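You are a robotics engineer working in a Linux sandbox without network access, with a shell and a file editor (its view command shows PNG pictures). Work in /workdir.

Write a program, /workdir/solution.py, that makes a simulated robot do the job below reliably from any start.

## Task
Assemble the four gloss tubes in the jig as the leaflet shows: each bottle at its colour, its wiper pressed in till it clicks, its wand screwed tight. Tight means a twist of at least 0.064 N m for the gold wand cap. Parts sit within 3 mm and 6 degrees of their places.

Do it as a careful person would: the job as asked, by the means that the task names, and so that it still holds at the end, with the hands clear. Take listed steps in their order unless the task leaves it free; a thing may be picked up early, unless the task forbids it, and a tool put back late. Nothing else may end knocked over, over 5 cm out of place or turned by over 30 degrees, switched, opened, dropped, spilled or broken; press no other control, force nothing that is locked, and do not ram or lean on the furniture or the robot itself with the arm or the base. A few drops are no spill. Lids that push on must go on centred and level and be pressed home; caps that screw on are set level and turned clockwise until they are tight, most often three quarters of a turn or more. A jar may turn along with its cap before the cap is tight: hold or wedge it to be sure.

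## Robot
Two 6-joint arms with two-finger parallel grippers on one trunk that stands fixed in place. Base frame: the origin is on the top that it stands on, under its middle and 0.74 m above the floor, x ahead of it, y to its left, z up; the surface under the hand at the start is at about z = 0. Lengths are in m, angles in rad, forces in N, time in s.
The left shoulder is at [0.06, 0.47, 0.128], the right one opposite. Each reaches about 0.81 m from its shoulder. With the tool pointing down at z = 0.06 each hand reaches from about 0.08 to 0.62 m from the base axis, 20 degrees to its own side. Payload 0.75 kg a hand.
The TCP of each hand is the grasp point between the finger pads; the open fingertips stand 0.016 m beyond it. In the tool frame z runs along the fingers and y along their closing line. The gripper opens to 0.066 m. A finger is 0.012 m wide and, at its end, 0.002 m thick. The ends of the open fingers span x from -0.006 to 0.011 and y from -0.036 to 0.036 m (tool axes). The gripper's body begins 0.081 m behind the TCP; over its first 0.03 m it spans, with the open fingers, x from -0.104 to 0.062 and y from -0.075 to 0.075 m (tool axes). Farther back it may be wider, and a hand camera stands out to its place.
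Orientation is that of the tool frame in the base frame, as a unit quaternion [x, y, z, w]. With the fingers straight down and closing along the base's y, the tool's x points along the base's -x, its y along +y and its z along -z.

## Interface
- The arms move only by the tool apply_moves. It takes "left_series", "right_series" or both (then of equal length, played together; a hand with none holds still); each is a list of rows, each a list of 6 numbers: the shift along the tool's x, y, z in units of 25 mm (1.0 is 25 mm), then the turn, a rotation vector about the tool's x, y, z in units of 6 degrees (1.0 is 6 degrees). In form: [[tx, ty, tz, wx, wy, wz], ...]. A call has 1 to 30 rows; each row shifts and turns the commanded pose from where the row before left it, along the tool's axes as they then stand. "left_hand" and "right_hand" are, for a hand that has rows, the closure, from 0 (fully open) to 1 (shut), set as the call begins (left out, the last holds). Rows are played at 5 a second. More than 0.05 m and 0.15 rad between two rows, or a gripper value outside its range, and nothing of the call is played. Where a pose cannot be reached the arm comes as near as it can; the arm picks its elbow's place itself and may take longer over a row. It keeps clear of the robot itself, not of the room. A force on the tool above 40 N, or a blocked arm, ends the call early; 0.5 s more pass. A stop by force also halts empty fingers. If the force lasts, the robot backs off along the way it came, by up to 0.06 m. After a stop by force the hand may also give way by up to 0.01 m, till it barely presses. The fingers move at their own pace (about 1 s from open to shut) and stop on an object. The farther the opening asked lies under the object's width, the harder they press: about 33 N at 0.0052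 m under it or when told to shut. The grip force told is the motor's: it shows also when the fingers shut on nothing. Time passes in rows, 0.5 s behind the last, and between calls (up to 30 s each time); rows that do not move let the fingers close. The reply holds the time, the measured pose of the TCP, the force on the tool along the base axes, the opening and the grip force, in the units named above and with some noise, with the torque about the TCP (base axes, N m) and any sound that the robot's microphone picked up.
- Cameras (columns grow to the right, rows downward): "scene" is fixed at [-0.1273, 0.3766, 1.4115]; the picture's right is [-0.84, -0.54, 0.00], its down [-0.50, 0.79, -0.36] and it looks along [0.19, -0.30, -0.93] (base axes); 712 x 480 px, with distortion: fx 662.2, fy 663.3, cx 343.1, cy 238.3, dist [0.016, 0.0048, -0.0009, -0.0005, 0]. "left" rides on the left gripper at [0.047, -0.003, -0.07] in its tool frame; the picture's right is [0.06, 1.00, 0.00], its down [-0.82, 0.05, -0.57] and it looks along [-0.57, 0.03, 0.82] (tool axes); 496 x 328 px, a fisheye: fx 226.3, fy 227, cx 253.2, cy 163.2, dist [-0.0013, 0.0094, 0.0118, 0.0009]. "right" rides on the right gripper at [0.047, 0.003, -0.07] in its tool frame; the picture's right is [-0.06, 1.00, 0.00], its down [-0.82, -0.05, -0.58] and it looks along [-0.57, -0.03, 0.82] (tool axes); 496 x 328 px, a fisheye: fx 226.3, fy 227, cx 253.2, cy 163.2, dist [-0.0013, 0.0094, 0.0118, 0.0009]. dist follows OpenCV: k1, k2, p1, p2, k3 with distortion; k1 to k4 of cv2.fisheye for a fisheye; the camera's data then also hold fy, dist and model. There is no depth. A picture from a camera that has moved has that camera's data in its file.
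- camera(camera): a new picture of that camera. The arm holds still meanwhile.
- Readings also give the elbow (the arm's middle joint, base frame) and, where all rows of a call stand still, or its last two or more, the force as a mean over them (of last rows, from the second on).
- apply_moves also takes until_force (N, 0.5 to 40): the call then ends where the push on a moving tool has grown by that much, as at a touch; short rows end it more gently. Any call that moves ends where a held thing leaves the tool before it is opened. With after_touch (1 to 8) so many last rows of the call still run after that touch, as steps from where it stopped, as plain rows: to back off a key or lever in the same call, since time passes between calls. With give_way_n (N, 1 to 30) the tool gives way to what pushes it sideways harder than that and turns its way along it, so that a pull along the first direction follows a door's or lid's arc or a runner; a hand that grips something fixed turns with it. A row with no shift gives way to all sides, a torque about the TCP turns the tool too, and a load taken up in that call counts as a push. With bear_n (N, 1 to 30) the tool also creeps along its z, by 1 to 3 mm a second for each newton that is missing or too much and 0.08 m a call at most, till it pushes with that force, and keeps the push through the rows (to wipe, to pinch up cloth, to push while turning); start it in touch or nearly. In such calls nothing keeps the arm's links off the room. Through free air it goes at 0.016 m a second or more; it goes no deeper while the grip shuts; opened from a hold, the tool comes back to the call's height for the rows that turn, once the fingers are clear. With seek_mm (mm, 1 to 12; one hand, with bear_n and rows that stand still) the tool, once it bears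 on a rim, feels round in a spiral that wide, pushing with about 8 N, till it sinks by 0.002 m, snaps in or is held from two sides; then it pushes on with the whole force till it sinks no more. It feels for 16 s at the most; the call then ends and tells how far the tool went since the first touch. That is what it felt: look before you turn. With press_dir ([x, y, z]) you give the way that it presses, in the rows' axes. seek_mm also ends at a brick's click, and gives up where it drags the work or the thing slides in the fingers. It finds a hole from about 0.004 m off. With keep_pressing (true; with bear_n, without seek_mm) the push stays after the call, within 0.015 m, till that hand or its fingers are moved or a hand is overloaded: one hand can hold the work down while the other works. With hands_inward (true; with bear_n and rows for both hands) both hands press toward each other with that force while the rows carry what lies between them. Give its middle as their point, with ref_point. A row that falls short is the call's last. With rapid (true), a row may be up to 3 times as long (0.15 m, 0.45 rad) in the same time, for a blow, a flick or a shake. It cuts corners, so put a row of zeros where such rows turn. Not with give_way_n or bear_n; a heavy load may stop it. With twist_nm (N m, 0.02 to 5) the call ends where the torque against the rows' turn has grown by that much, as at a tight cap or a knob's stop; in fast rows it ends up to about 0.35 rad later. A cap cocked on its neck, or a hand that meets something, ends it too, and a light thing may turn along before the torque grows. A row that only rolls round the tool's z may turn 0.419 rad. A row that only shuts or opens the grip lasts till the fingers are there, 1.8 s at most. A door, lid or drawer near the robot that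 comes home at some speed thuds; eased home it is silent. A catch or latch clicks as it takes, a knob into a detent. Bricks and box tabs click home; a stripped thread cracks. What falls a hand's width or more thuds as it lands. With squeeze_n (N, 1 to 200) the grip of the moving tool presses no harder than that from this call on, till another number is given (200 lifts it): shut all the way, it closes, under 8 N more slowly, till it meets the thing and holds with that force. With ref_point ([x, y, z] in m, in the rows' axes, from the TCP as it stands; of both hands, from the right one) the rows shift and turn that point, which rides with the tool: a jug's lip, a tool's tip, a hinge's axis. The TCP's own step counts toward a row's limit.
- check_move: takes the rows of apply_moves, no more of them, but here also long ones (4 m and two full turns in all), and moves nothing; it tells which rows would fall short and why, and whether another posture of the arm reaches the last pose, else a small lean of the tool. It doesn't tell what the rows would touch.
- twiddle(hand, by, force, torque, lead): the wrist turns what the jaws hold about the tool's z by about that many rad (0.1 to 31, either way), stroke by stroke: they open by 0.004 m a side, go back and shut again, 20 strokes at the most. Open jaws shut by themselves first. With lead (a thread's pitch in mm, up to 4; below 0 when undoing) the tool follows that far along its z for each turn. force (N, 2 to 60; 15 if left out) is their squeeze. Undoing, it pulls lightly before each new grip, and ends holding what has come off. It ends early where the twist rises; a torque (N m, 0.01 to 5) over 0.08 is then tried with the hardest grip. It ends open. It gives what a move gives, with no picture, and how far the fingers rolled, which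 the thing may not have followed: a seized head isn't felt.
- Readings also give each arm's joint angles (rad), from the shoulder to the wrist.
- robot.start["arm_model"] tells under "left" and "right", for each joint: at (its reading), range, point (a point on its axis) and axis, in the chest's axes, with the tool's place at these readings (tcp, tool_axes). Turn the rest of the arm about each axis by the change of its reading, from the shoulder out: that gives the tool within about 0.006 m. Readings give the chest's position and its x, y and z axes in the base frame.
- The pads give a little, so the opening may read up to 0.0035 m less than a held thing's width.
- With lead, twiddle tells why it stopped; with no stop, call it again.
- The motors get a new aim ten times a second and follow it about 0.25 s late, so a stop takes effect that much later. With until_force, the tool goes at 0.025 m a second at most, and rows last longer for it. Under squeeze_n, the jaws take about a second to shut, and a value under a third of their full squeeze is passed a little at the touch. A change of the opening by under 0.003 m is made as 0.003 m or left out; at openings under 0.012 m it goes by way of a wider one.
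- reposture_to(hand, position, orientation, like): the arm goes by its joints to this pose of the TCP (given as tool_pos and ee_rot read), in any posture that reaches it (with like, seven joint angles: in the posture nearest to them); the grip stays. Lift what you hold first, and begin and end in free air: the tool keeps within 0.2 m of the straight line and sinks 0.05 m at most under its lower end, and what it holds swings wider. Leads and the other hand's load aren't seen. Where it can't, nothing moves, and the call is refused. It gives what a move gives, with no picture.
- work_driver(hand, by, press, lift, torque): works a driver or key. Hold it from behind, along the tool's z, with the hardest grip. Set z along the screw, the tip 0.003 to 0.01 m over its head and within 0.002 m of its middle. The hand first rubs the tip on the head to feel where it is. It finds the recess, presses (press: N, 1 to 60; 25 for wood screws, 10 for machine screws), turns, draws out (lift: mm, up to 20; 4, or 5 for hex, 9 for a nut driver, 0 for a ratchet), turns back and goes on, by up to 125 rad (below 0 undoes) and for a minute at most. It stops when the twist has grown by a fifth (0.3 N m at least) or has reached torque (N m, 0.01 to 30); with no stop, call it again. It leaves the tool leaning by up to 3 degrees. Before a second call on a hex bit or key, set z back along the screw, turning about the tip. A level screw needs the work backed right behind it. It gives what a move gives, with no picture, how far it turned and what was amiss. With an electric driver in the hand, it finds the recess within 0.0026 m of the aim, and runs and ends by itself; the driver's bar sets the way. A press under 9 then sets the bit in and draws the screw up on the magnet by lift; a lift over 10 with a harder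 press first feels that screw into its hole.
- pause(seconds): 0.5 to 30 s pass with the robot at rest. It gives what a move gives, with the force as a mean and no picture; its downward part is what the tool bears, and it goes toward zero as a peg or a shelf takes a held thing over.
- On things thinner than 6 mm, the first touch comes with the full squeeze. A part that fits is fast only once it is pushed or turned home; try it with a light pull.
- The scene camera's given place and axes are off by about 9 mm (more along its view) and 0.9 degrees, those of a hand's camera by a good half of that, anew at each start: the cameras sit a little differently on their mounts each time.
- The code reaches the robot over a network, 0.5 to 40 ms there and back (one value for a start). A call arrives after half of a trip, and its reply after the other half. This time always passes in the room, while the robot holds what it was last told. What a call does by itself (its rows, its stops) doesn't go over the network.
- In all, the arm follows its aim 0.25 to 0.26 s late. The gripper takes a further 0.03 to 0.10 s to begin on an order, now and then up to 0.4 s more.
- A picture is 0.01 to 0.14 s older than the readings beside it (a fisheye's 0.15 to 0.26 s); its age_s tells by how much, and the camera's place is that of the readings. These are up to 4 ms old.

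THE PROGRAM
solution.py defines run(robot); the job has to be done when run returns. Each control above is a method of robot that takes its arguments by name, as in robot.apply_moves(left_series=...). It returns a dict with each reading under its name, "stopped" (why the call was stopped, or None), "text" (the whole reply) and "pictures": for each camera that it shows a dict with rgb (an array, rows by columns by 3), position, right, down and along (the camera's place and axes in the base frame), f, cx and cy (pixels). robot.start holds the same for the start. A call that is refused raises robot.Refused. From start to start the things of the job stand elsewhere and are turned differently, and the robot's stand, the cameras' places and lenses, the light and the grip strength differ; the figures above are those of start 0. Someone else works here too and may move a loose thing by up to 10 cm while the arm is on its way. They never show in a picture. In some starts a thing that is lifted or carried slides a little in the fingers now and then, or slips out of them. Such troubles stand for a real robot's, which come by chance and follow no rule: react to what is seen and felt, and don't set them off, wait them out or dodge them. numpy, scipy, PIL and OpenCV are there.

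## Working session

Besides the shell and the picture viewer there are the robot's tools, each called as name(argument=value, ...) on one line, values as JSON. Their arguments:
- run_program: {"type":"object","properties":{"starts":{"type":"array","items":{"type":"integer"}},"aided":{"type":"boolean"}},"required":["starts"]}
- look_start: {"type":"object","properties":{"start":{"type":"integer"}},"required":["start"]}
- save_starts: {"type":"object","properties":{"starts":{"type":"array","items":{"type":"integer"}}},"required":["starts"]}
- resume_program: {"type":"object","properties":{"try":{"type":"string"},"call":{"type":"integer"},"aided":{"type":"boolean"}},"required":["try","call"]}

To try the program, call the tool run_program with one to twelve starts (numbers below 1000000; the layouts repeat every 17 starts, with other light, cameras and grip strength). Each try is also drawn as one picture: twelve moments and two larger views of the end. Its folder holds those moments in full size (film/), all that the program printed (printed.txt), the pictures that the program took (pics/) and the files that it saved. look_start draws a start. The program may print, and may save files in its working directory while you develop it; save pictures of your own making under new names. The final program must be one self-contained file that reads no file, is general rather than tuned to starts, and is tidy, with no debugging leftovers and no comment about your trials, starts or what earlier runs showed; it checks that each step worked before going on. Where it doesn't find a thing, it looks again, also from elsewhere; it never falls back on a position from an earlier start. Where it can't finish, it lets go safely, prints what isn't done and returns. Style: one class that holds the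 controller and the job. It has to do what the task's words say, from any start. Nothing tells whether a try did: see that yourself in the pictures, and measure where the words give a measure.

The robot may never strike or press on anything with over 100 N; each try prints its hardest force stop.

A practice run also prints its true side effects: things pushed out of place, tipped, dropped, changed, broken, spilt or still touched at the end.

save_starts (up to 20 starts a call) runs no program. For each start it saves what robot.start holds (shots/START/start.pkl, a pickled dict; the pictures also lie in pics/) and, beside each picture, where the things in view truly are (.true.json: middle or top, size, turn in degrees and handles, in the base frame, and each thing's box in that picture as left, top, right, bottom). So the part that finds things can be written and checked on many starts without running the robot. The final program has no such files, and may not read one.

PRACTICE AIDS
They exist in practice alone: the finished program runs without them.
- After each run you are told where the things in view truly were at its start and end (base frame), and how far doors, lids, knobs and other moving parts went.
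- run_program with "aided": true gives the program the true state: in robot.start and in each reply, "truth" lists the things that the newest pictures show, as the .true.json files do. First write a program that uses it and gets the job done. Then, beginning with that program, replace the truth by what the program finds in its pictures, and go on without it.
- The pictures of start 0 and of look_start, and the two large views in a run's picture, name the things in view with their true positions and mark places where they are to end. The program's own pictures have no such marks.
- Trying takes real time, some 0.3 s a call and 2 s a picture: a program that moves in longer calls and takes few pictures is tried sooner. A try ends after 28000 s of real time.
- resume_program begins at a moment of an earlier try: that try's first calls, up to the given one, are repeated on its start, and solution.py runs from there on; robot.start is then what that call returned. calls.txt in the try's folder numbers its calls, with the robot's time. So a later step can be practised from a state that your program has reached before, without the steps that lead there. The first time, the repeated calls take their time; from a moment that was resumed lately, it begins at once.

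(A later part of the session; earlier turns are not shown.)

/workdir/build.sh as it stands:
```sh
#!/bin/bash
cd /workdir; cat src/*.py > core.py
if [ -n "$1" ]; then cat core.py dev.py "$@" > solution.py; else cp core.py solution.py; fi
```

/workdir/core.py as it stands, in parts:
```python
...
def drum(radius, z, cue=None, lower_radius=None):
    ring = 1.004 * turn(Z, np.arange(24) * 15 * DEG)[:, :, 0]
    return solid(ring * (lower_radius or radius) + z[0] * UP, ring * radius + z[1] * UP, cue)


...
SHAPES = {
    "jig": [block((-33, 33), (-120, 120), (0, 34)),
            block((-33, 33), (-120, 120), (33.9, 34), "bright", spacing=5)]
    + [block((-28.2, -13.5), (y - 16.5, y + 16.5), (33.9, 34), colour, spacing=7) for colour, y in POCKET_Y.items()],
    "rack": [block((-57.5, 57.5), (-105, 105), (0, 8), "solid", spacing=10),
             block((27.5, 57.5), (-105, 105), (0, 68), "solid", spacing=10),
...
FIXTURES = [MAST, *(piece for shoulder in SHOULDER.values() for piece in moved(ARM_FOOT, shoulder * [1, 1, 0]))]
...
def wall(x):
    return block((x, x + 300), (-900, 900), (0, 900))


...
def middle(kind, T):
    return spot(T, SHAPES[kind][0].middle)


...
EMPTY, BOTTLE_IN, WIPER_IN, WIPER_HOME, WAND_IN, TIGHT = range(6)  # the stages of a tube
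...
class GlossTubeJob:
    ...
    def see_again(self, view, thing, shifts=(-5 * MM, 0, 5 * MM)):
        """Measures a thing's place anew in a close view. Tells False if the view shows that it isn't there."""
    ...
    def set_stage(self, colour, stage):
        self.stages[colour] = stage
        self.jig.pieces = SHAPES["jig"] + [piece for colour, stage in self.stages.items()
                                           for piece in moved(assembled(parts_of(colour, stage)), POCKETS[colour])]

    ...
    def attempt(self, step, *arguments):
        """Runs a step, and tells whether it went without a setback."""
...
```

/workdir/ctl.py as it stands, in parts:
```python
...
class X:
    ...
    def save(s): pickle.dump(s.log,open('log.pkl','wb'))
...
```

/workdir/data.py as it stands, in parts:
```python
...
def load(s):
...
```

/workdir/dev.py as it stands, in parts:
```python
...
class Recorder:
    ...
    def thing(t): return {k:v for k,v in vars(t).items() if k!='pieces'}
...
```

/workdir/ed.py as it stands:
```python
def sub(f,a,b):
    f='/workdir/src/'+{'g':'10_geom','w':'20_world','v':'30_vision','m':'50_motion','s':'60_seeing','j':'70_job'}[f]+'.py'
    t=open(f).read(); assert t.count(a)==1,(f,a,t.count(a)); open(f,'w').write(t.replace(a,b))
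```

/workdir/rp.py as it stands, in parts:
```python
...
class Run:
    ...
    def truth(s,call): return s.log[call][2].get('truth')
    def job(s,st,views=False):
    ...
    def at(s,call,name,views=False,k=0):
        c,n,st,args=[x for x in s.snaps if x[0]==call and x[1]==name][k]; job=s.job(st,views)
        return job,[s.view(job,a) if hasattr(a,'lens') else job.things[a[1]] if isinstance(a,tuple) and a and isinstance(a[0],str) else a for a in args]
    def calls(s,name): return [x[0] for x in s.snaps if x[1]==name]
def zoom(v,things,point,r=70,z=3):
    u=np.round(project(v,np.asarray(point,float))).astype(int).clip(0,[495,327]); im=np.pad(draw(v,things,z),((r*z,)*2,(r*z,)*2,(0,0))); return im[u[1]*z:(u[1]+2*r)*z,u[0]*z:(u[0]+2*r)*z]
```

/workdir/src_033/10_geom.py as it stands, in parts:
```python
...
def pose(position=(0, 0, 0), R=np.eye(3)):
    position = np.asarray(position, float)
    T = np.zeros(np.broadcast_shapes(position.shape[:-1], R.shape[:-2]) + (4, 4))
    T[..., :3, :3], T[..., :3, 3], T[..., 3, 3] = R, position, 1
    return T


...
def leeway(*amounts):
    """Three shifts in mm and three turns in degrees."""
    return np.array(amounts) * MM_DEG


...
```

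```bash
cd /workdir && grep -n "robot.start\|arm_model" core.py; OMP_NUM_THREADS=1 python3 - <<'E'
import pickle,base64,zlib,types
snaps=pickle.load(open('runs/032_start118/snaps.pkl','rb'))
st=[x for x in snaps if x[0]==787 and x[1]=='advance'][0][2]
st['views']=[]; st.pop('reading')
blob=base64.b64encode(zlib.compress(pickle.dumps(st))).decode()
print(len(blob),st['stages'],st['hints'],[(t['kind'],t['seen']) for t in st['things']])
open('j2.py','w').write('''import base64,zlib
def main(job,rec):
    st=pickle.loads(zlib.decompress(base64.b64decode("%s")))
    th=lambda d:Record(**d,pieces=SHAPES[d['kind']])
    for h,a in st['arms'].items(): job.arms[h]=Record(**{**a,'held':None})
    job.things=[th(t) for t in st['things']]; job.jig=job.things[0]
    for c,k in st['stages'].items(): job.set_stage(c,k)
    job.fixtures=FIXTURES+[wall(st['fixtures']*1e3-150)]; job.clutter=st['clutter'].astype(float); job.hints=st['hints']; job.clicks=st['clicks']
    for n in range(1,5):
        if job.stages['pink']>=WAND_IN: break
        job.tries=n; job.attempt(job.advance,'pink')
    print(job.stages)
'''%blob)
E
./build.sh j2.py && python3 -c "import solution"
```

```text
753:        self.reading = robot.start
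19156 {'purple': 4, 'orange': 4, 'red': 4, 'pink': 3} [('wand', array([ 0.20417894, -0.12434862,  0.09581365]))] [('jig', True), ('rack', True), ('board', True), ('leaflet', True), ('wand', False)]
```

resume_program(try="032_start118", call=787, aided=true)

```text
start 118: the program ran to its end; ended at 1368 s after 72 calls; force stops 0; side effects: none; picture: runs/034_start118/film.png
truly, at the start (base frame, m): capping jig middle [0.268, 0.073, 0.017], turned -90.0 degrees; pink gloss bottle middle [0.364, 0.163, 0.037], turned 87.0 degrees; red gloss bottle middle [0.159, 0.359, 0.037], turned 19.0 degrees; orange gloss bottle middle [0.119, 0.154, 0.037], turned -103.0 degrees; purple gloss bottle middle [0.323, 0.348, 0.043], turned -93.0 degrees; neck wiper middle [0.26, -0.145, 0.014], turned -109.0 degrees; gold wand cap middle [0.228, -0.115, 0.015], turned 169.0 degrees; neck wiper middle [0.123, -0.289, 0.006], turned -116.0 degrees; gold wand cap middle [0.27, -0.07, 0.01], turned 173.0 degrees; neck wiper middle [0.182, -0.215, 0.006], turned -85.0 degrees; gold wand cap middle [0.36, 0.074, 0.01], turned -113.0 degrees; neck wiper middle [0.167, -0.274, 0.006], turned 77.0 degrees; gold wand cap middle [0.297, -0.32, 0.019], turned -167.0 degrees; gloss tube leaflet middle [0.528, 0.048, 0.133], turned -89.0 degrees; black air hose middle [0.443, -0.295, 0.004]; wand rack middle [0.288, -0.198, 0.034], turned -90.0 degrees
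truly, at the end (base frame, m): capping jig middle [0.268, 0.073, 0.017], turned -90.0 degrees; pink gloss bottle middle [0.276, 0.16, 0.047], turned 90.0 degrees; red gloss bottle middle [0.276, 0.102, 0.047], turned -90.0 degrees; orange gloss bottle middle [0.276, 0.044, 0.047], turned 180.0 degrees; purple gloss bottle middle [0.276, -0.014, 0.047], turned -180.0 degrees; neck wiper middle [0.276, 0.16, 0.078], turned -133.0 degrees; gold wand cap middle [0.276, 0.044, 0.067], turned -86.0 degrees; gold wand cap middle [0.297, -0.074, 0.044], turned 3.0 degrees; gold wand cap middle [0.276, -0.014, 0.067], turned 150.0 degrees; gold wand cap middle [0.276, 0.102, 0.067], turned -155.0 degrees; wand rack middle [0.288, -0.198, 0.034], turned -90.0 degrees; bottle board middle [0.289, 0.318, 0.008], turned -92.0 degrees; gloss tube leaflet middle [0.528, 0.048, 0.133], turned -89.0 degrees; black air hose middle [0.443, -0.295, 0.004]; blue air hose middle [0.443, 0.44, 0.004]; blue hose plug middle [0.421, 0.552, 0.007], turned 180.0 degrees
Setback: the wand is not where it was
Setback: the wand is not where it was
Setback: the wand is not where it was
Setback: the wand is not where it was
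{'purple': 4, 'orange': 4, 'red': 4, 'pink': 3}
```

```bash
cd /workdir && cp sol_033.py solution.py && cut -c1-190 runs/034_start118/dev.txt; sed -n '/def see_again(/,/def see_surroundings/p' core.py; sed -n '/^def resting(/,/^def /p' core.py; sed -n '/^SHAPES/,/^HANDLING/p' core.py | head -60; sed -n '/^def look_alikes/,/^def /p' core.py;  sed -n '/^def supported/,/^def /p' core.py
```

```text
   0    0    0  advance pink
  12 1192   10    take_stock missing [] hints [] sh 0.74/630 last 0.06/165 n149
  12 1192   10    fetch wand
  12 1192   44      take wand@[301. -74.  16.] left a114 h-21 o13 lean66 side0 c5.4
  16 1230   45        see_again wand True err [-5.1  1.4 -0.7] tilt 180/180 sh 0.54/20 last 0.25/33 n9
  21 1236   45        settle [-0.2 -1.6  0.5 -0.6  0.4 -0.2] 
  23 1236   46        see_again wand False err [-5.1  1.4 -0.7] tilt 180/180 sh 0.26/120 last 0.25/120 n9
  23 1236   46        !! take the wand is not where it was shares 
  23 1236   46      !! fetch the wand is not where it was shares 
  23 1236   46    !! advance the wand is not where it was shares 
  23 1236   46  recover
  24 1238   46  advance pink
  37 1259   50    take_stock missing [] hints [('wand', array([279.1,  67.5,  45. ]))] sh 0.61/613 last 0.08/456 n15
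  37 1259   50    fetch wand
  37 1259   62      take wand@[301. -74.  16.] left a112 h-10 o13 lean68 side0 c5.1
  41 1281   62        see_again wand False err [ 3.9 -0.1 -0.5] tilt 180/180 sh 0.30/40 last 0.23/45 n9
  41 1281   62        !! take the wand is not where it was shares 
  41 1281   62      !! fetch the wand is not where it was shares 
  41 1281   62    !! advance the wand is not where it was shares 
  41 1281   62  recover
  41 1281   62  advance pink
  54 1302   71    take_stock missing [] hints [('wand', array([295.2,  69.2,  45. ]))] sh 0.61/592 last 0.05/477 n141
  54 1302   71    fetch wand
  54 1302   80      take wand@[301. -74.  16.] right a112 h-10 o13 lean68 side0 c4.8
  57 1324   80        see_again wand False err [ 3.9  0.1 -0.5] tilt 180/180 sh 0.36/31 last 0.24/28 n9
  57 1324   80        !! take the wand is not where it was shares 
  57 1324   80      !! fetch the wand is not where it was shares 
  57 1324   80    !! advance the wand is not where it was shares 
  57 1324   80  recover
  57 1324   80  advance pink
  69 1340   89    take_stock missing [] hints [] sh 0.60/630 last 0.04/206 n84
  69 1340   89    fetch wand
  69 1340  103      take wand@[301. -74.  16.] right a112 h-10 o13 lean68 side0 c5.1
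  72 1368  104        see_again wand False err [ 4.3  0.  -0.5] tilt 180/180 sh 0.41/31 last 0.27/35 n9
  72 1368  104        !! take the wand is not where it was shares 
  72 1368  104      !! fetch the wand is not where it was shares 
  72 1368  104    !! advance the wand is not where it was shares 
  72 1368  104  recover
  72 1368  104  end
    def see_again(self, view, thing, shifts=(-5 * MM, 0, 5 * MM)):
        """Measures a thing's place anew in a close view. Tells False if the view shows that it isn't there."""
        lying = abs(thing.pose[2, 2]) < 0.7
        spread = leeway(4, 4, 1.2, 2.5, 2.5, 6) if lying else leeway(4, 4, 0.7, 0.5, 0.5, 6)
        if norm(view.pose[:3, 3] - thing.pose[:3, 3]) < 0.13 and thing.kind != "wand":
            spread[2] *= 3  # from this near, its size tells how far it is, but for a cap's mirroring rim
        guesses = [shift @ T for T in look_alikes(thing.kind, thing.pose) for shift in pose(grid(shifts, shifts, [0]))]
        found = best_fit([view], thing.pieces, guesses, spread, thing.pieces[0].middle,
                         reaches=(8, 5, 3, 2, 2), others=self.in_view(view, thing))
        if found.shown < 20:
            return True
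        there = found.share > {"wiper": 0.42, "wand": 0.54}.get(thing.kind, 0.33) * 0.9 ** min(thing.doubts, 2)
        if there:
            thing.pose = found.pose
        return there

    def see_surroundings(self, view, thing):
def resting(kind):
    """The ways in which a thing can rest at height 0 with its main piece over the origin, each in all its turns."""
    def stance(tilt, height, turns):
        R = turn(Y, tilt * DEG)
        return turns @ pose(height * MM * UP - R @ SHAPES[kind][0].middle * [1, 1, 0], R)

    if kind == "wiper":
        return [stance(0, 0, yaws(360)), stance(80, 5.9, yaws(20)), stance(180, 12.5, yaws(360))]
    if kind == "wand":
        return [stance(90, 11, yaws(6)), stance(0, 0, yaws(360))]
    if kind in COLOURS:
        return [stance(0, 0, yaws(15, 90)), stance(90, 12, yaws(10))]
    return [stance(0, 0, {"board": yaws(4, 90), "leaflet": yaws(3, 60, -60)}.get(kind, yaws(4)))]


def tumbled(kind):
SHAPES = {
    "jig": [block((-33, 33), (-120, 120), (0, 34)),
            block((-33, 33), (-120, 120), (33.9, 34), "bright", spacing=5)]
    + [block((-28.2, -13.5), (y - 16.5, y + 16.5), (33.9, 34), colour, spacing=7) for colour, y in POCKET_Y.items()],
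    "rack": [block((-57.5, 57.5), (-105, 105), (0, 8), "solid", spacing=10),
             block((27.5, 57.5), (-105, 105), (0, 68), "solid", spacing=10),
             block((27.5, 57.5), (-105, 105), (67.9, 68), "bright", spacing=10)],
    "board": [block((-60, 60), (-60, 60), (0, 16), "solid", spacing=8),
              block((-60, 60), (-60, 60), (15.9, 16), "bright", spacing=8)],
    "leaflet": [solid(*TENT, "solid", spacing=16)],
    "wiper": [drum(6, (0, 11.3), "white"), drum(7.9, (11.3, 12.5), "white"), drum(5.25, (12.4, 12.5), "dark"),
              drum(3, (0, 0.1), "dark")],
    "wand": [drum(11, (0, 31), "gold"), drum(2.75, (-50, 0), "bright"), drum(2.75, (-56, -50), "bright", 1)],
    **{colour: [block((-11.8, 11.8), (-11.8, 11.8), (0, 62), colour, spacing=3), drum(7.9, (62, 73), colour),
                drum(6.15, (72.9, 73), "dark")] for colour in COLOURS}}
# What a search from afar goes by; of the leaflet only the front edge stands out against the mat.
TEMPLATES = {**SHAPES, "leaflet": [solid(*TENT), block((-94, -30), (-213, 213), (0, 0.1), "solid", spacing=16)],
             "wiper": [drum(6, (0, 11.3), "solid"), drum(7.9, (11.3, 12.5), "bright"), *SHAPES["wiper"][2:]]}
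NAMES = {**{kind: kind for kind in SHAPES}, **{colour: colour + " bottle" for colour in COLOURS}}
FURNITURE = ("jig", "rack", "board", "leaflet")
LEVELS = {"rack": (8, 68), "board": (6, 16), "jig": (34,)}  # the heights at which things may rest on them
ARM_FOOT = [block((-105, 90), (-100, 100), (0, 25)), block((-65, 65), (-65, 65), (0, 110))]
MAST = block((-250, 45), (-45, 45), (0, 800))
FIXTURES = [MAST, *(piece for shoulder in SHOULDER.values() for piece in moved(ARM_FOOT, shoulder * [1, 1, 0]))]
KEEP_OUT = [moved([drum(95, (-55, 65))], shoulder)[0] for shoulder in SHOULDER.values()]  # the robot stops a hand here
AREA = np.array([[-0.1, -0.58], [0.66, 0.58]])  # the corners of the part of the mat that the arms work over


def wall(x):
    return block((x, x + 300), (-900, 900), (0, 900))


UNSEEN = [block((-300, 800), (-700, 700), (0, 105)), block((400, 800), (-250, 350), (0, 200)),
          block((440, 800), (-250, 350), (0, 270)), wall(570)]  # where things may be before they have been seen


def resting(kind):
    """The ways in which a thing can rest at height 0 with its main piece over the origin, each in all its turns."""
    def stance(tilt, height, turns):
        R = turn(Y, tilt * DEG)
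        return turns @ pose(height * MM * UP - R @ SHAPES[kind][0].middle * [1, 1, 0], R)

    if kind == "wiper":
        return [stance(0, 0, yaws(360)), stance(80, 5.9, yaws(20)), stance(180, 12.5, yaws(360))]
    if kind == "wand":
        return [stance(90, 11, yaws(6)), stance(0, 0, yaws(360))]
    if kind in COLOURS:
        return [stance(0, 0, yaws(15, 90)), stance(90, 12, yaws(10))]
    return [stance(0, 0, {"board": yaws(4, 90), "leaflet": yaws(3, 60, -60)}.get(kind, yaws(4)))]


def tumbled(kind):
    """Poses all round, with a part's main piece on the origin."""
    steepest, rolls = (126, (0, 45)) if kind in COLOURS else (162, [0])
    tilts, turns, rolls = grid(range(18, steepest + 1, 36), range(0, 360, 30), rolls).T * DEG
    return pose(R=turn(Z, turns) @ turn(Y, tilts) @ turn(Z, rolls)) @ pose(-SHAPES[kind][0].middle)


def middle(kind, T):
    return spot(T, SHAPES[kind][0].middle)
def look_alikes(kind, T):
    """A pose and those that look much like it: a standing bottle's or a lying wiper's other turns."""
    turns = yaws(360)
    if kind in COLOURS and T[2, 2] > 0.7:
        turns = yaws(30, 90)
    elif kind == "wiper" and abs(T[2, 2]) < 0.4:
        turns = yaws(30)
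    return pose(middle(kind, T)) @ turns @ pose(-middle(kind, T)) @ T


def supported(kind, T, stance):
def supported(kind, T, stance):
    """A measured pose, put back to the height and the tilt of its stance, unless the part lies propped up."""
    if kind != "wiper" and abs(stance[2, 2]) < 0.1 and abs(T[2, 2]) > np.sin(9 * DEG):
        return T
    heading = rotvec(T[:3, :3] @ stance[:3, :3].T)[2]
    return pose(middle(kind, T) * [1, 1, 0], turn(Z, heading)) @ pose(-middle(kind, stance) * [1, 1, 0]) @ stance


def rests_on(centre, level, furniture):
```

```bash
cd /workdir && cat > d1.py <<'E'
from rp import *
r=Run('034_start118'); ims=[]
UPE=[drum(11,(0,31),"solid"),*SHAPES["wand"][1:]]
for c in r.calls('see_again'):
    job,(v,t,*a)=r.at(c,'see_again')
    tr=min((x for x in r.truth(c) if 'wand cap' in x['name']),key=lambda x:norm(np.array(x['centre'])-middle('wand',t.pose)))
    row=[zoom(v,[],middle('wand',t.pose),r=50,z=3)]
    for name,p in (('solid',UPE),):
        t2=Record(**{**vars(t),'pieces':p}); job.things=[t2 if x is t else x for x in job.things]
        import core; fs=[]; plain=core.best_fit
        def bf(*a,**k): f=plain(*a,**k); fs.append(f); return f
        core.best_fit=bf
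        ok=job.see_again(v,t2,*a); core.best_fit=plain
        print(c,name,ok,'share %.2f shown %d'%(fs[0].share,fs[0].shown),(middle('wand',fs[0].pose)-tr['centre'])[:2]*1e3)
        row.append(zoom(v,[(p,fs[0].pose)],middle('wand',t.pose),r=50,z=3))
    ims.append(np.vstack(row))
Image.fromarray(np.hstack(ims)).save('/tmp/d1.png')
E
OMP_NUM_THREADS=1 python3 d1.py; sed -n '/^HANDLING/,/^$/p' core.py | head -20; sed -n '/^def holds/,/^def /p' core.py; sed -n 415,435p core.py
```

```text
16 solid True share 0.54 shown 20 [-5.06  1.39]
23 solid False share 0.27 shown 120 [-2.63  0.97]
41 solid False share 0.30 shown 40 [ 5.06 -4.3 ]
57 solid False share 0.36 shown 31 [ 0.04 -5.93]
72 solid False share 0.41 shown 31 [-1.18 -5.8 ]
HANDLING = {
    "wiper": Record(holds=holds((0, 15, 30), [11.9], 4.8, 16, (32, 25)) + holds((50, 62), [11.9], 4, 16, (32, 25), 0.3)
                    + holds((132, 140), [4.7], 2, 12, (30, 23), 1) + holds((160, 180), [5], 2, 12, [23], 3)
                    + holds([80], [6], 3, 13.7, [23], 5, rolls=range(0, 360, 45)),
                    step=15, squeeze=15, foot=0, clear=15 * MM, entry=10 * MM,
                    way_in=np.array([5, 0]) * MM, home=7.8 * MM),
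    "wand": Record(holds=holds((0, 61, 70, 84), [16], 6, 22, (38, 29)) + holds((61, 78), (9, 23), 6, 22, (36, 29), 0.5)
                   + holds((100, 118), [16], 6, 22, (36, 29), 1) + holds((90, 112), [-10], 4, 5.5, [13], 2)
                   + holds((66, 90, 114), (-21, -34), 4, 5.5, [13], 2.5),
                   step=15, squeeze=200, foot=-56 * MM, clear=28 * MM, entry=62 * MM,
                   way_in=np.array([56, 50, 36, 20, 8, -1]) * MM, home=6 * MM),
    **dict.fromkeys(COLOURS, Record(
        holds=holds((0, -14), [55], 7, 24, (44, 34)) + holds([28], [55], 7, 24, (44, 34), 0.2)
        + holds((45, 60, 80), [51], 7, 24, (44, 34), 0.4) + holds((80, 115), [20], 7, 24, [36], 3)
        + holds((80, 100), [35], 7, 24, [36], 5, rolls=[180]),
        step=90, squeeze=200, foot=0, clear=35 * MM, entry=24 * MM,
        way_in=np.array([18, 12, 4, -3]) * MM, home=13 * MM))}

def holds(leans, heights, depth, width, openings, cost=0.0, rolls=(0,)):
    """Ways to take a part: the fingers lean against its axis, which they meet at a height and reach past by a depth."""
    point = PAD - depth * MM * UP
    return [Record(tool=pose(height * MM * UP, turn(Y, lean * DEG) @ TOOL_DOWN @ turn(Z, roll * DEG)) @ pose(-point),
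                   point=point, width=width * MM, opening=opening * MM, cost=cost)
            for lean, height, opening, roll in itertools.product(leans, heights, openings, rolls)]


# For each kind: its holds, the step of its symmetry, its squeeze, its lowest point, how far the fingers must rise to be
# clear of it, and its heights over its seat: where it enters, where it is felt on the way down, where it may be let go.
HANDLING = {
    "wiper": Record(holds=holds((0, 15, 30), [11.9], 4.8, 16, (32, 25)) + holds((50, 62), [11.9], 4, 16, (32, 25), 0.3)
                    + holds((132, 140), [4.7], 2, 12, (30, 23), 1) + holds((160, 180), [5], 2, 12, [23], 3)
                    + holds([80], [6], 3, 13.7, [23], 5, rolls=range(0, 360, 45)),
                    step=15, squeeze=15, foot=0, clear=15 * MM, entry=10 * MM,
                    way_in=np.array([5, 0]) * MM, home=7.8 * MM),
    "wand": Record(holds=holds((0, 61, 70, 84), [16], 6, 22, (38, 29)) + holds((61, 78), (9, 23), 6, 22, (36, 29), 0.5)
                   + holds((100, 118), [16], 6, 22, (36, 29), 1) + holds((90, 112), [-10], 4, 5.5, [13], 2)
                   + holds((66, 90, 114), (-21, -34), 4, 5.5, [13], 2.5),
                   step=15, squeeze=200, foot=-56 * MM, clear=28 * MM, entry=62 * MM,
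                   way_in=np.array([56, 50, 36, 20, 8, -1]) * MM, home=6 * MM),
    **dict.fromkeys(COLOURS, Record(
        holds=holds((0, -14), [55], 7, 24, (44, 34)) + holds([28], [55], 7, 24, (44, 34), 0.2)
        + holds((45, 60, 80), [51], 7, 24, (44, 34), 0.4) + holds((80, 115), [20], 7, 24, [36], 3)
        + holds((80, 100), [35], 7, 24, [36], 5, rolls=[180]),
        step=90, squeeze=200, foot=0, clear=35 * MM, entry=24 * MM,
        way_in=np.array([18, 12, 4, -3]) * MM, home=13 * MM))}


# ---------------------------------------------------------------- pictures

MAT_COLOUR = np.array([0.62, 1.0, 0.82])
# How things look once the mat has its colour: the logs of red and of blue over green, then the spread along and
# across the way from grey to there.
TINTS = {"mat": (-0.48, -0.2, 0.14, 0.06), "plain": (0.0, -0.03, 0.08, 0.06), "purple": (0.6, 0.85, 0.35, 0.14),
         "orange": (0.62, -0.75, 0.4, 0.13), "red": (1.35, 0.1, 0.35, 0.14), "pink": (0.5, 0.2, 0.14, 0.08),
         "gold": (0.22, -1.2, 0.5, 0.16)}
SHADES = np.array([[0.3, 0.59, 0.11], [0.14, -0.12, -0.02], [-0.05, -0.09, 0.14]], "f4").T  # colour edges are less true
CUES = (*COLOURS, "gold", "solid", "bright", "dark", "white")
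ONE = 64  # images are kept as small integers, in which this stands for 1


def blur(image, sigma):
                    step=15, squeeze=15, foot=0, clear=15 * MM, entry=10 * MM,
                    way_in=np.array([5, 0]) * MM, home=7.8 * MM),
    "wand": Record(holds=holds((0, 61, 70, 84), [16], 6, 22, (38, 29)) + holds((61, 78), (9, 23), 6, 22, (36, 29), 0.5)
                   + holds((100, 118), [16], 6, 22, (36, 29), 1) + holds((90, 112), [-10], 4, 5.5, [13], 2)
                   + holds((66, 90, 114), (-21, -34), 4, 5.5, [13], 2.5),
                   step=15, squeeze=200, foot=-56 * MM, clear=28 * MM, entry=62 * MM,
                   way_in=np.array([56, 50, 36, 20, 8, -1]) * MM, home=6 * MM),
    **dict.fromkeys(COLOURS, Record(
        holds=holds((0, -14), [55], 7, 24, (44, 34)) + holds([28], [55], 7, 24, (44, 34), 0.2)
        + holds((45, 60, 80), [51], 7, 24, (44, 34), 0.4) + holds((80, 115), [20], 7, 24, [36], 3)
        + holds((80, 100), [35], 7, 24, [36], 5, rolls=[180]),
        step=90, squeeze=200, foot=0, clear=35 * MM, entry=24 * MM,
        way_in=np.array([18, 12, 4, -3]) * MM, home=13 * MM))}


# ---------------------------------------------------------------- pictures

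MAT_COLOUR = np.array([0.62, 1.0, 0.82])
# How things look once the mat has its colour: the logs of red and of blue over green, then the spread along and
# across the way from grey to there.
TINTS = {"mat": (-0.48, -0.2, 0.14, 0.06), "plain": (0.0, -0.03, 0.08, 0.06), "purple": (0.6, 0.85, 0.35, 0.14),
```

View /tmp/d1.png

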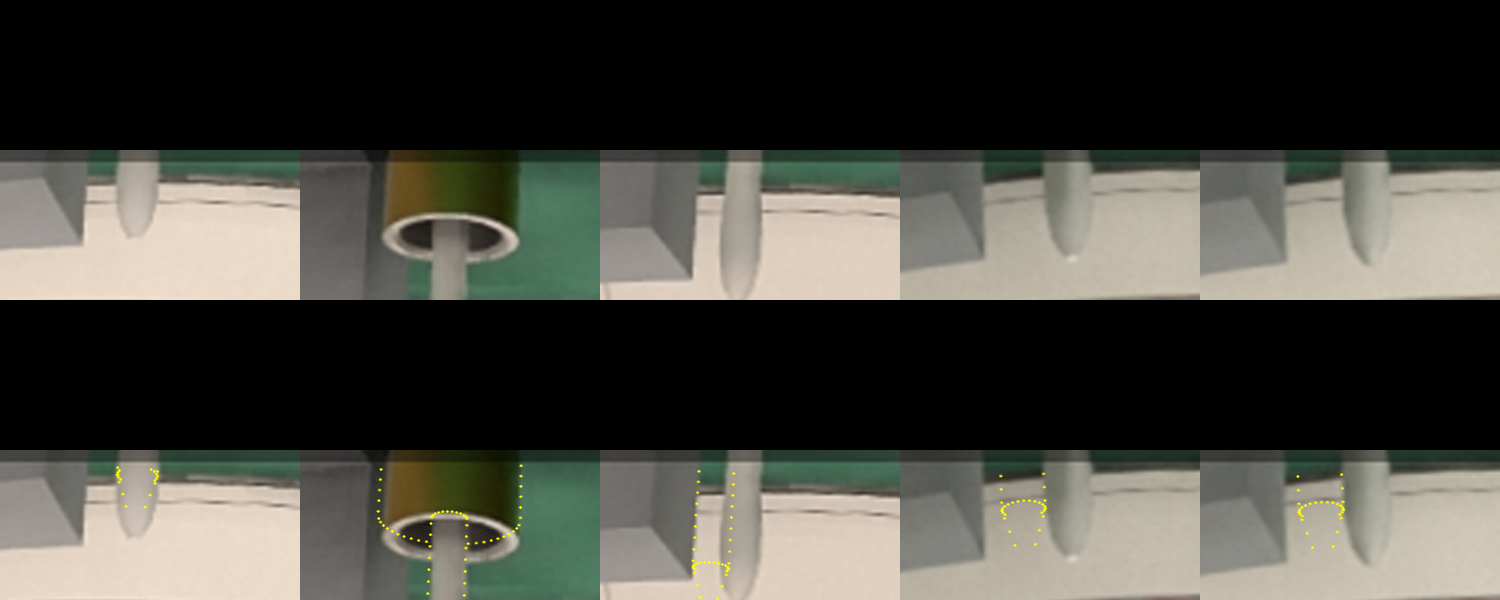

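```bash
cd /workdir && python3 - <<'E'
from ed import sub
import glob
f=[f for f in glob.glob('src/*.py') if 'def see_again' in open(f).read()][0]
s=open(f).read()
old='''        lying = abs(thing.pose[2, 2]) < 0.7
        spread = leeway(4, 4, 1.2, 2.5, 2.5, 6) if lying'''
new='''        if thing.kind == "wand" and thing.pose[2, 2] < -0.7:
            return True  # standing on its cap, it shows little but its white stem; the grip has to tell
        lying = abs(thing.pose[2, 2]) < 0.7
        spread = leeway(4, 4, 1.2, 2.5, 2.5, 6) if lying'''
assert s.count(old)==1
open(f,'w').write(s.replace(old,new))
E
./build.sh j2.py && python3 -c "import solution"
```

```text
(no output)
```

resume_program(try="032_start118", call=787, aided=true)

```text
start 118: the program ran to its end; ended at 1310 s after 80 calls; force stops 0; side effects: none; picture: runs/035_start118/film.png
truly, at the start (base frame, m): capping jig middle [0.268, 0.073, 0.017], turned -90.0 degrees; pink gloss bottle middle [0.364, 0.163, 0.037], turned 87.0 degrees; red gloss bottle middle [0.159, 0.359, 0.037], turned 19.0 degrees; orange gloss bottle middle [0.119, 0.154, 0.037], turned -103.0 degrees; purple gloss bottle middle [0.323, 0.348, 0.043], turned -93.0 degrees; neck wiper middle [0.26, -0.145, 0.014], turned -109.0 degrees; gold wand cap middle [0.228, -0.115, 0.015], turned 169.0 degrees; neck wiper middle [0.123, -0.289, 0.006], turned -116.0 degrees; gold wand cap middle [0.27, -0.07, 0.01], turned 173.0 degrees; neck wiper middle [0.182, -0.215, 0.006], turned -85.0 degrees; gold wand cap middle [0.36, 0.074, 0.01], turned -113.0 degrees; neck wiper middle [0.167, -0.274, 0.006], turned 77.0 degrees; gold wand cap middle [0.297, -0.32, 0.019], turned -167.0 degrees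; gloss tube leaflet middle [0.528, 0.048, 0.133], turned -89.0 degrees; black air hose middle [0.443, -0.295, 0.004]; wand rack middle [0.288, -0.198, 0.034], turned -90.0 degrees
truly, at the end (base frame, m): capping jig middle [0.268, 0.073, 0.017], turned -90.0 degrees; pink gloss bottle middle [0.276, 0.16, 0.047], turned 90.0 degrees; red gloss bottle middle [0.276, 0.102, 0.047], turned -90.0 degrees; orange gloss bottle middle [0.276, 0.044, 0.047], turned 180.0 degrees; purple gloss bottle middle [0.276, -0.014, 0.047], turned -180.0 degrees; gold wand cap middle [0.276, 0.044, 0.067], turned -86.0 degrees; gold wand cap middle [0.276, 0.16, 0.067], turned -147.0 degrees; gold wand cap middle [0.276, -0.014, 0.067], turned 150.0 degrees; gold wand cap middle [0.276, 0.102, 0.067], turned -155.0 degrees; bottle board middle [0.289, 0.318, 0.008], turned -92.0 degrees; wand rack middle [0.288, -0.198, 0.034], turned -90.0 degrees; gloss tube leaflet middle [0.528, 0.048, 0.133], turned -89.0 degrees; black hose plug middle [0.421, -0.407, 0.007], turned 0.0 degrees; black air hose middle [0.443, -0.295, 0.004]; black hose plug middle [0.465, -0.407, 0.007], turned 0.0 degrees; black hose plug middle [0.506, -0.407, 0.007], turned 0.0 degrees
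{'purple': 4, 'orange': 4, 'red': 4, 'pink': 4}
```

```bash
cd /workdir && cut -c1-150 runs/035_start118/dev.txt | grep -v settle | head -30; ./build.sh && python3 -c "import solution" && diff sol_033.py solution.py; cp solution.py sol_036.py; awk 'length>120' solution.py | wc -l; md5sum solution.py
```

```text
   0    0    0  advance pink
  12 1192   12    take_stock missing [] hints [] sh 0.74/631 last 0.07/166 n146
  12 1192   12    fetch wand
  12 1192   40      take wand@[301. -74.  16.] left a112 h-10 o13 lean68 side0 c5.3
  16 1230   40        see_again wand True err [ 4.4 -0.1 -0.5] tilt 180/180 
  23 1237   41        see_again wand True err [ 4.4 -0.1 -0.5] tilt 180/180 
  27 1240   41        push True [ 1.3  0.  -3.9] F [-0.1 -0.6  2.9]
  31 1243   41        fingers 0 -> 4.1 
  32 1245   41      put_down left
  35 1252   44        see_in_hand True wand slid [ 5.1 -0.   0.7] [ 0.1 -0.3 -0.4] | err [ 1.7 -0.5 -0.9] tilt 91/90 w4.1 sh 0.62/129 last 0.57/127 n6
  38 1257   44        push True [ 0.8 -0.5 -0.7] F [-1.9 -0.4  7.9]
  40 1259   44        fingers 13 -> 13.1 
  41 1260   44    fetch wand
  41 1260   47      take wand@[168. 200.  11.] left a61 h16 o29 lean29 side0 c2.4
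  44 1267   48        see_again wand True err [ 1.7 -1.  -0.1] tilt 90/90 sh 0.91/138 last 0.91/138 n9
  45 1270   48        fingers 38 -> 38.2 
  48 1272   49        see_again wand True err [ 1.5 -1.2  0.2] tilt 90/90 sh 0.89/141 last 0.89/141 n9
  50 1274   49        push True [-0.6  0.9 -1.6] F [ 1.1 -1.7  3. ]
  54 1278   49        fingers 0 -> 20.7 
  58 1285   52    see_in_hand True wand slid [ 0.8 -0.1 -2.1] [0. 1. 0.] | err [ 2.   0.7 -0.4] tilt 1/1 w20.7 sh 0.92/94 last 0.92/95 n64
  61 1289   52    see_in_hand True wand slid [ 0.8 -0.1 -2.1] [0. 1. 0.] | err [ 2.5  0.6 -0.5] tilt 1/1 w20.7 sh 0.90/46 last 0.83/43 n4
  61 1289   55    see_tube pink err [ 2.4  0.2 -0.1] tilt 0/0 yaw 0.3 sh 0.75/145 last 0.67/96 n11
  65 1295   55    see_in_hand True wand slid [ 0.8 -0.1 -2.1] [0. 1. 0.] | err [ 2.4  0.2 -0.6] tilt 1/1 w20.7 sh 0.87/47 last 0.81/43 n4
  65 1295   57    see_tube pink err [ 2.3 -0.1 -0.2] tilt 0/0 yaw 0.3 sh 0.74/175 last 0.59/96 n11
  65 1295   57    lower left
  70 1301   57      push True [ 0.3 -0.1  0.2] F [ 0.  -1.   2.4]
  71 1302   57      push True [ 0.   0.6 -0. ] F [ 0.7 -0.6  2.3]
  72 1303   57      push True [-0.   0.5  0.1] F [-0.1 -1.   2.6]
  73 1304   57      push True [-0.3 -0.3 -0.3] F [ 0.3 -0.6  3.3]
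  74 1305   57      push True [-0.2  0.3  0.1] F [-0.2 -0.6  2.5]
1267a1268,1269
>         if thing.kind == "wand" and thing.pose[2, 2] < -0.7:
>             return True  # standing on its cap, it shows little but its white stem; the grip has to tell
0
b4ff60b1a865d70f902e5bd236bcbcfa  solution.py
```

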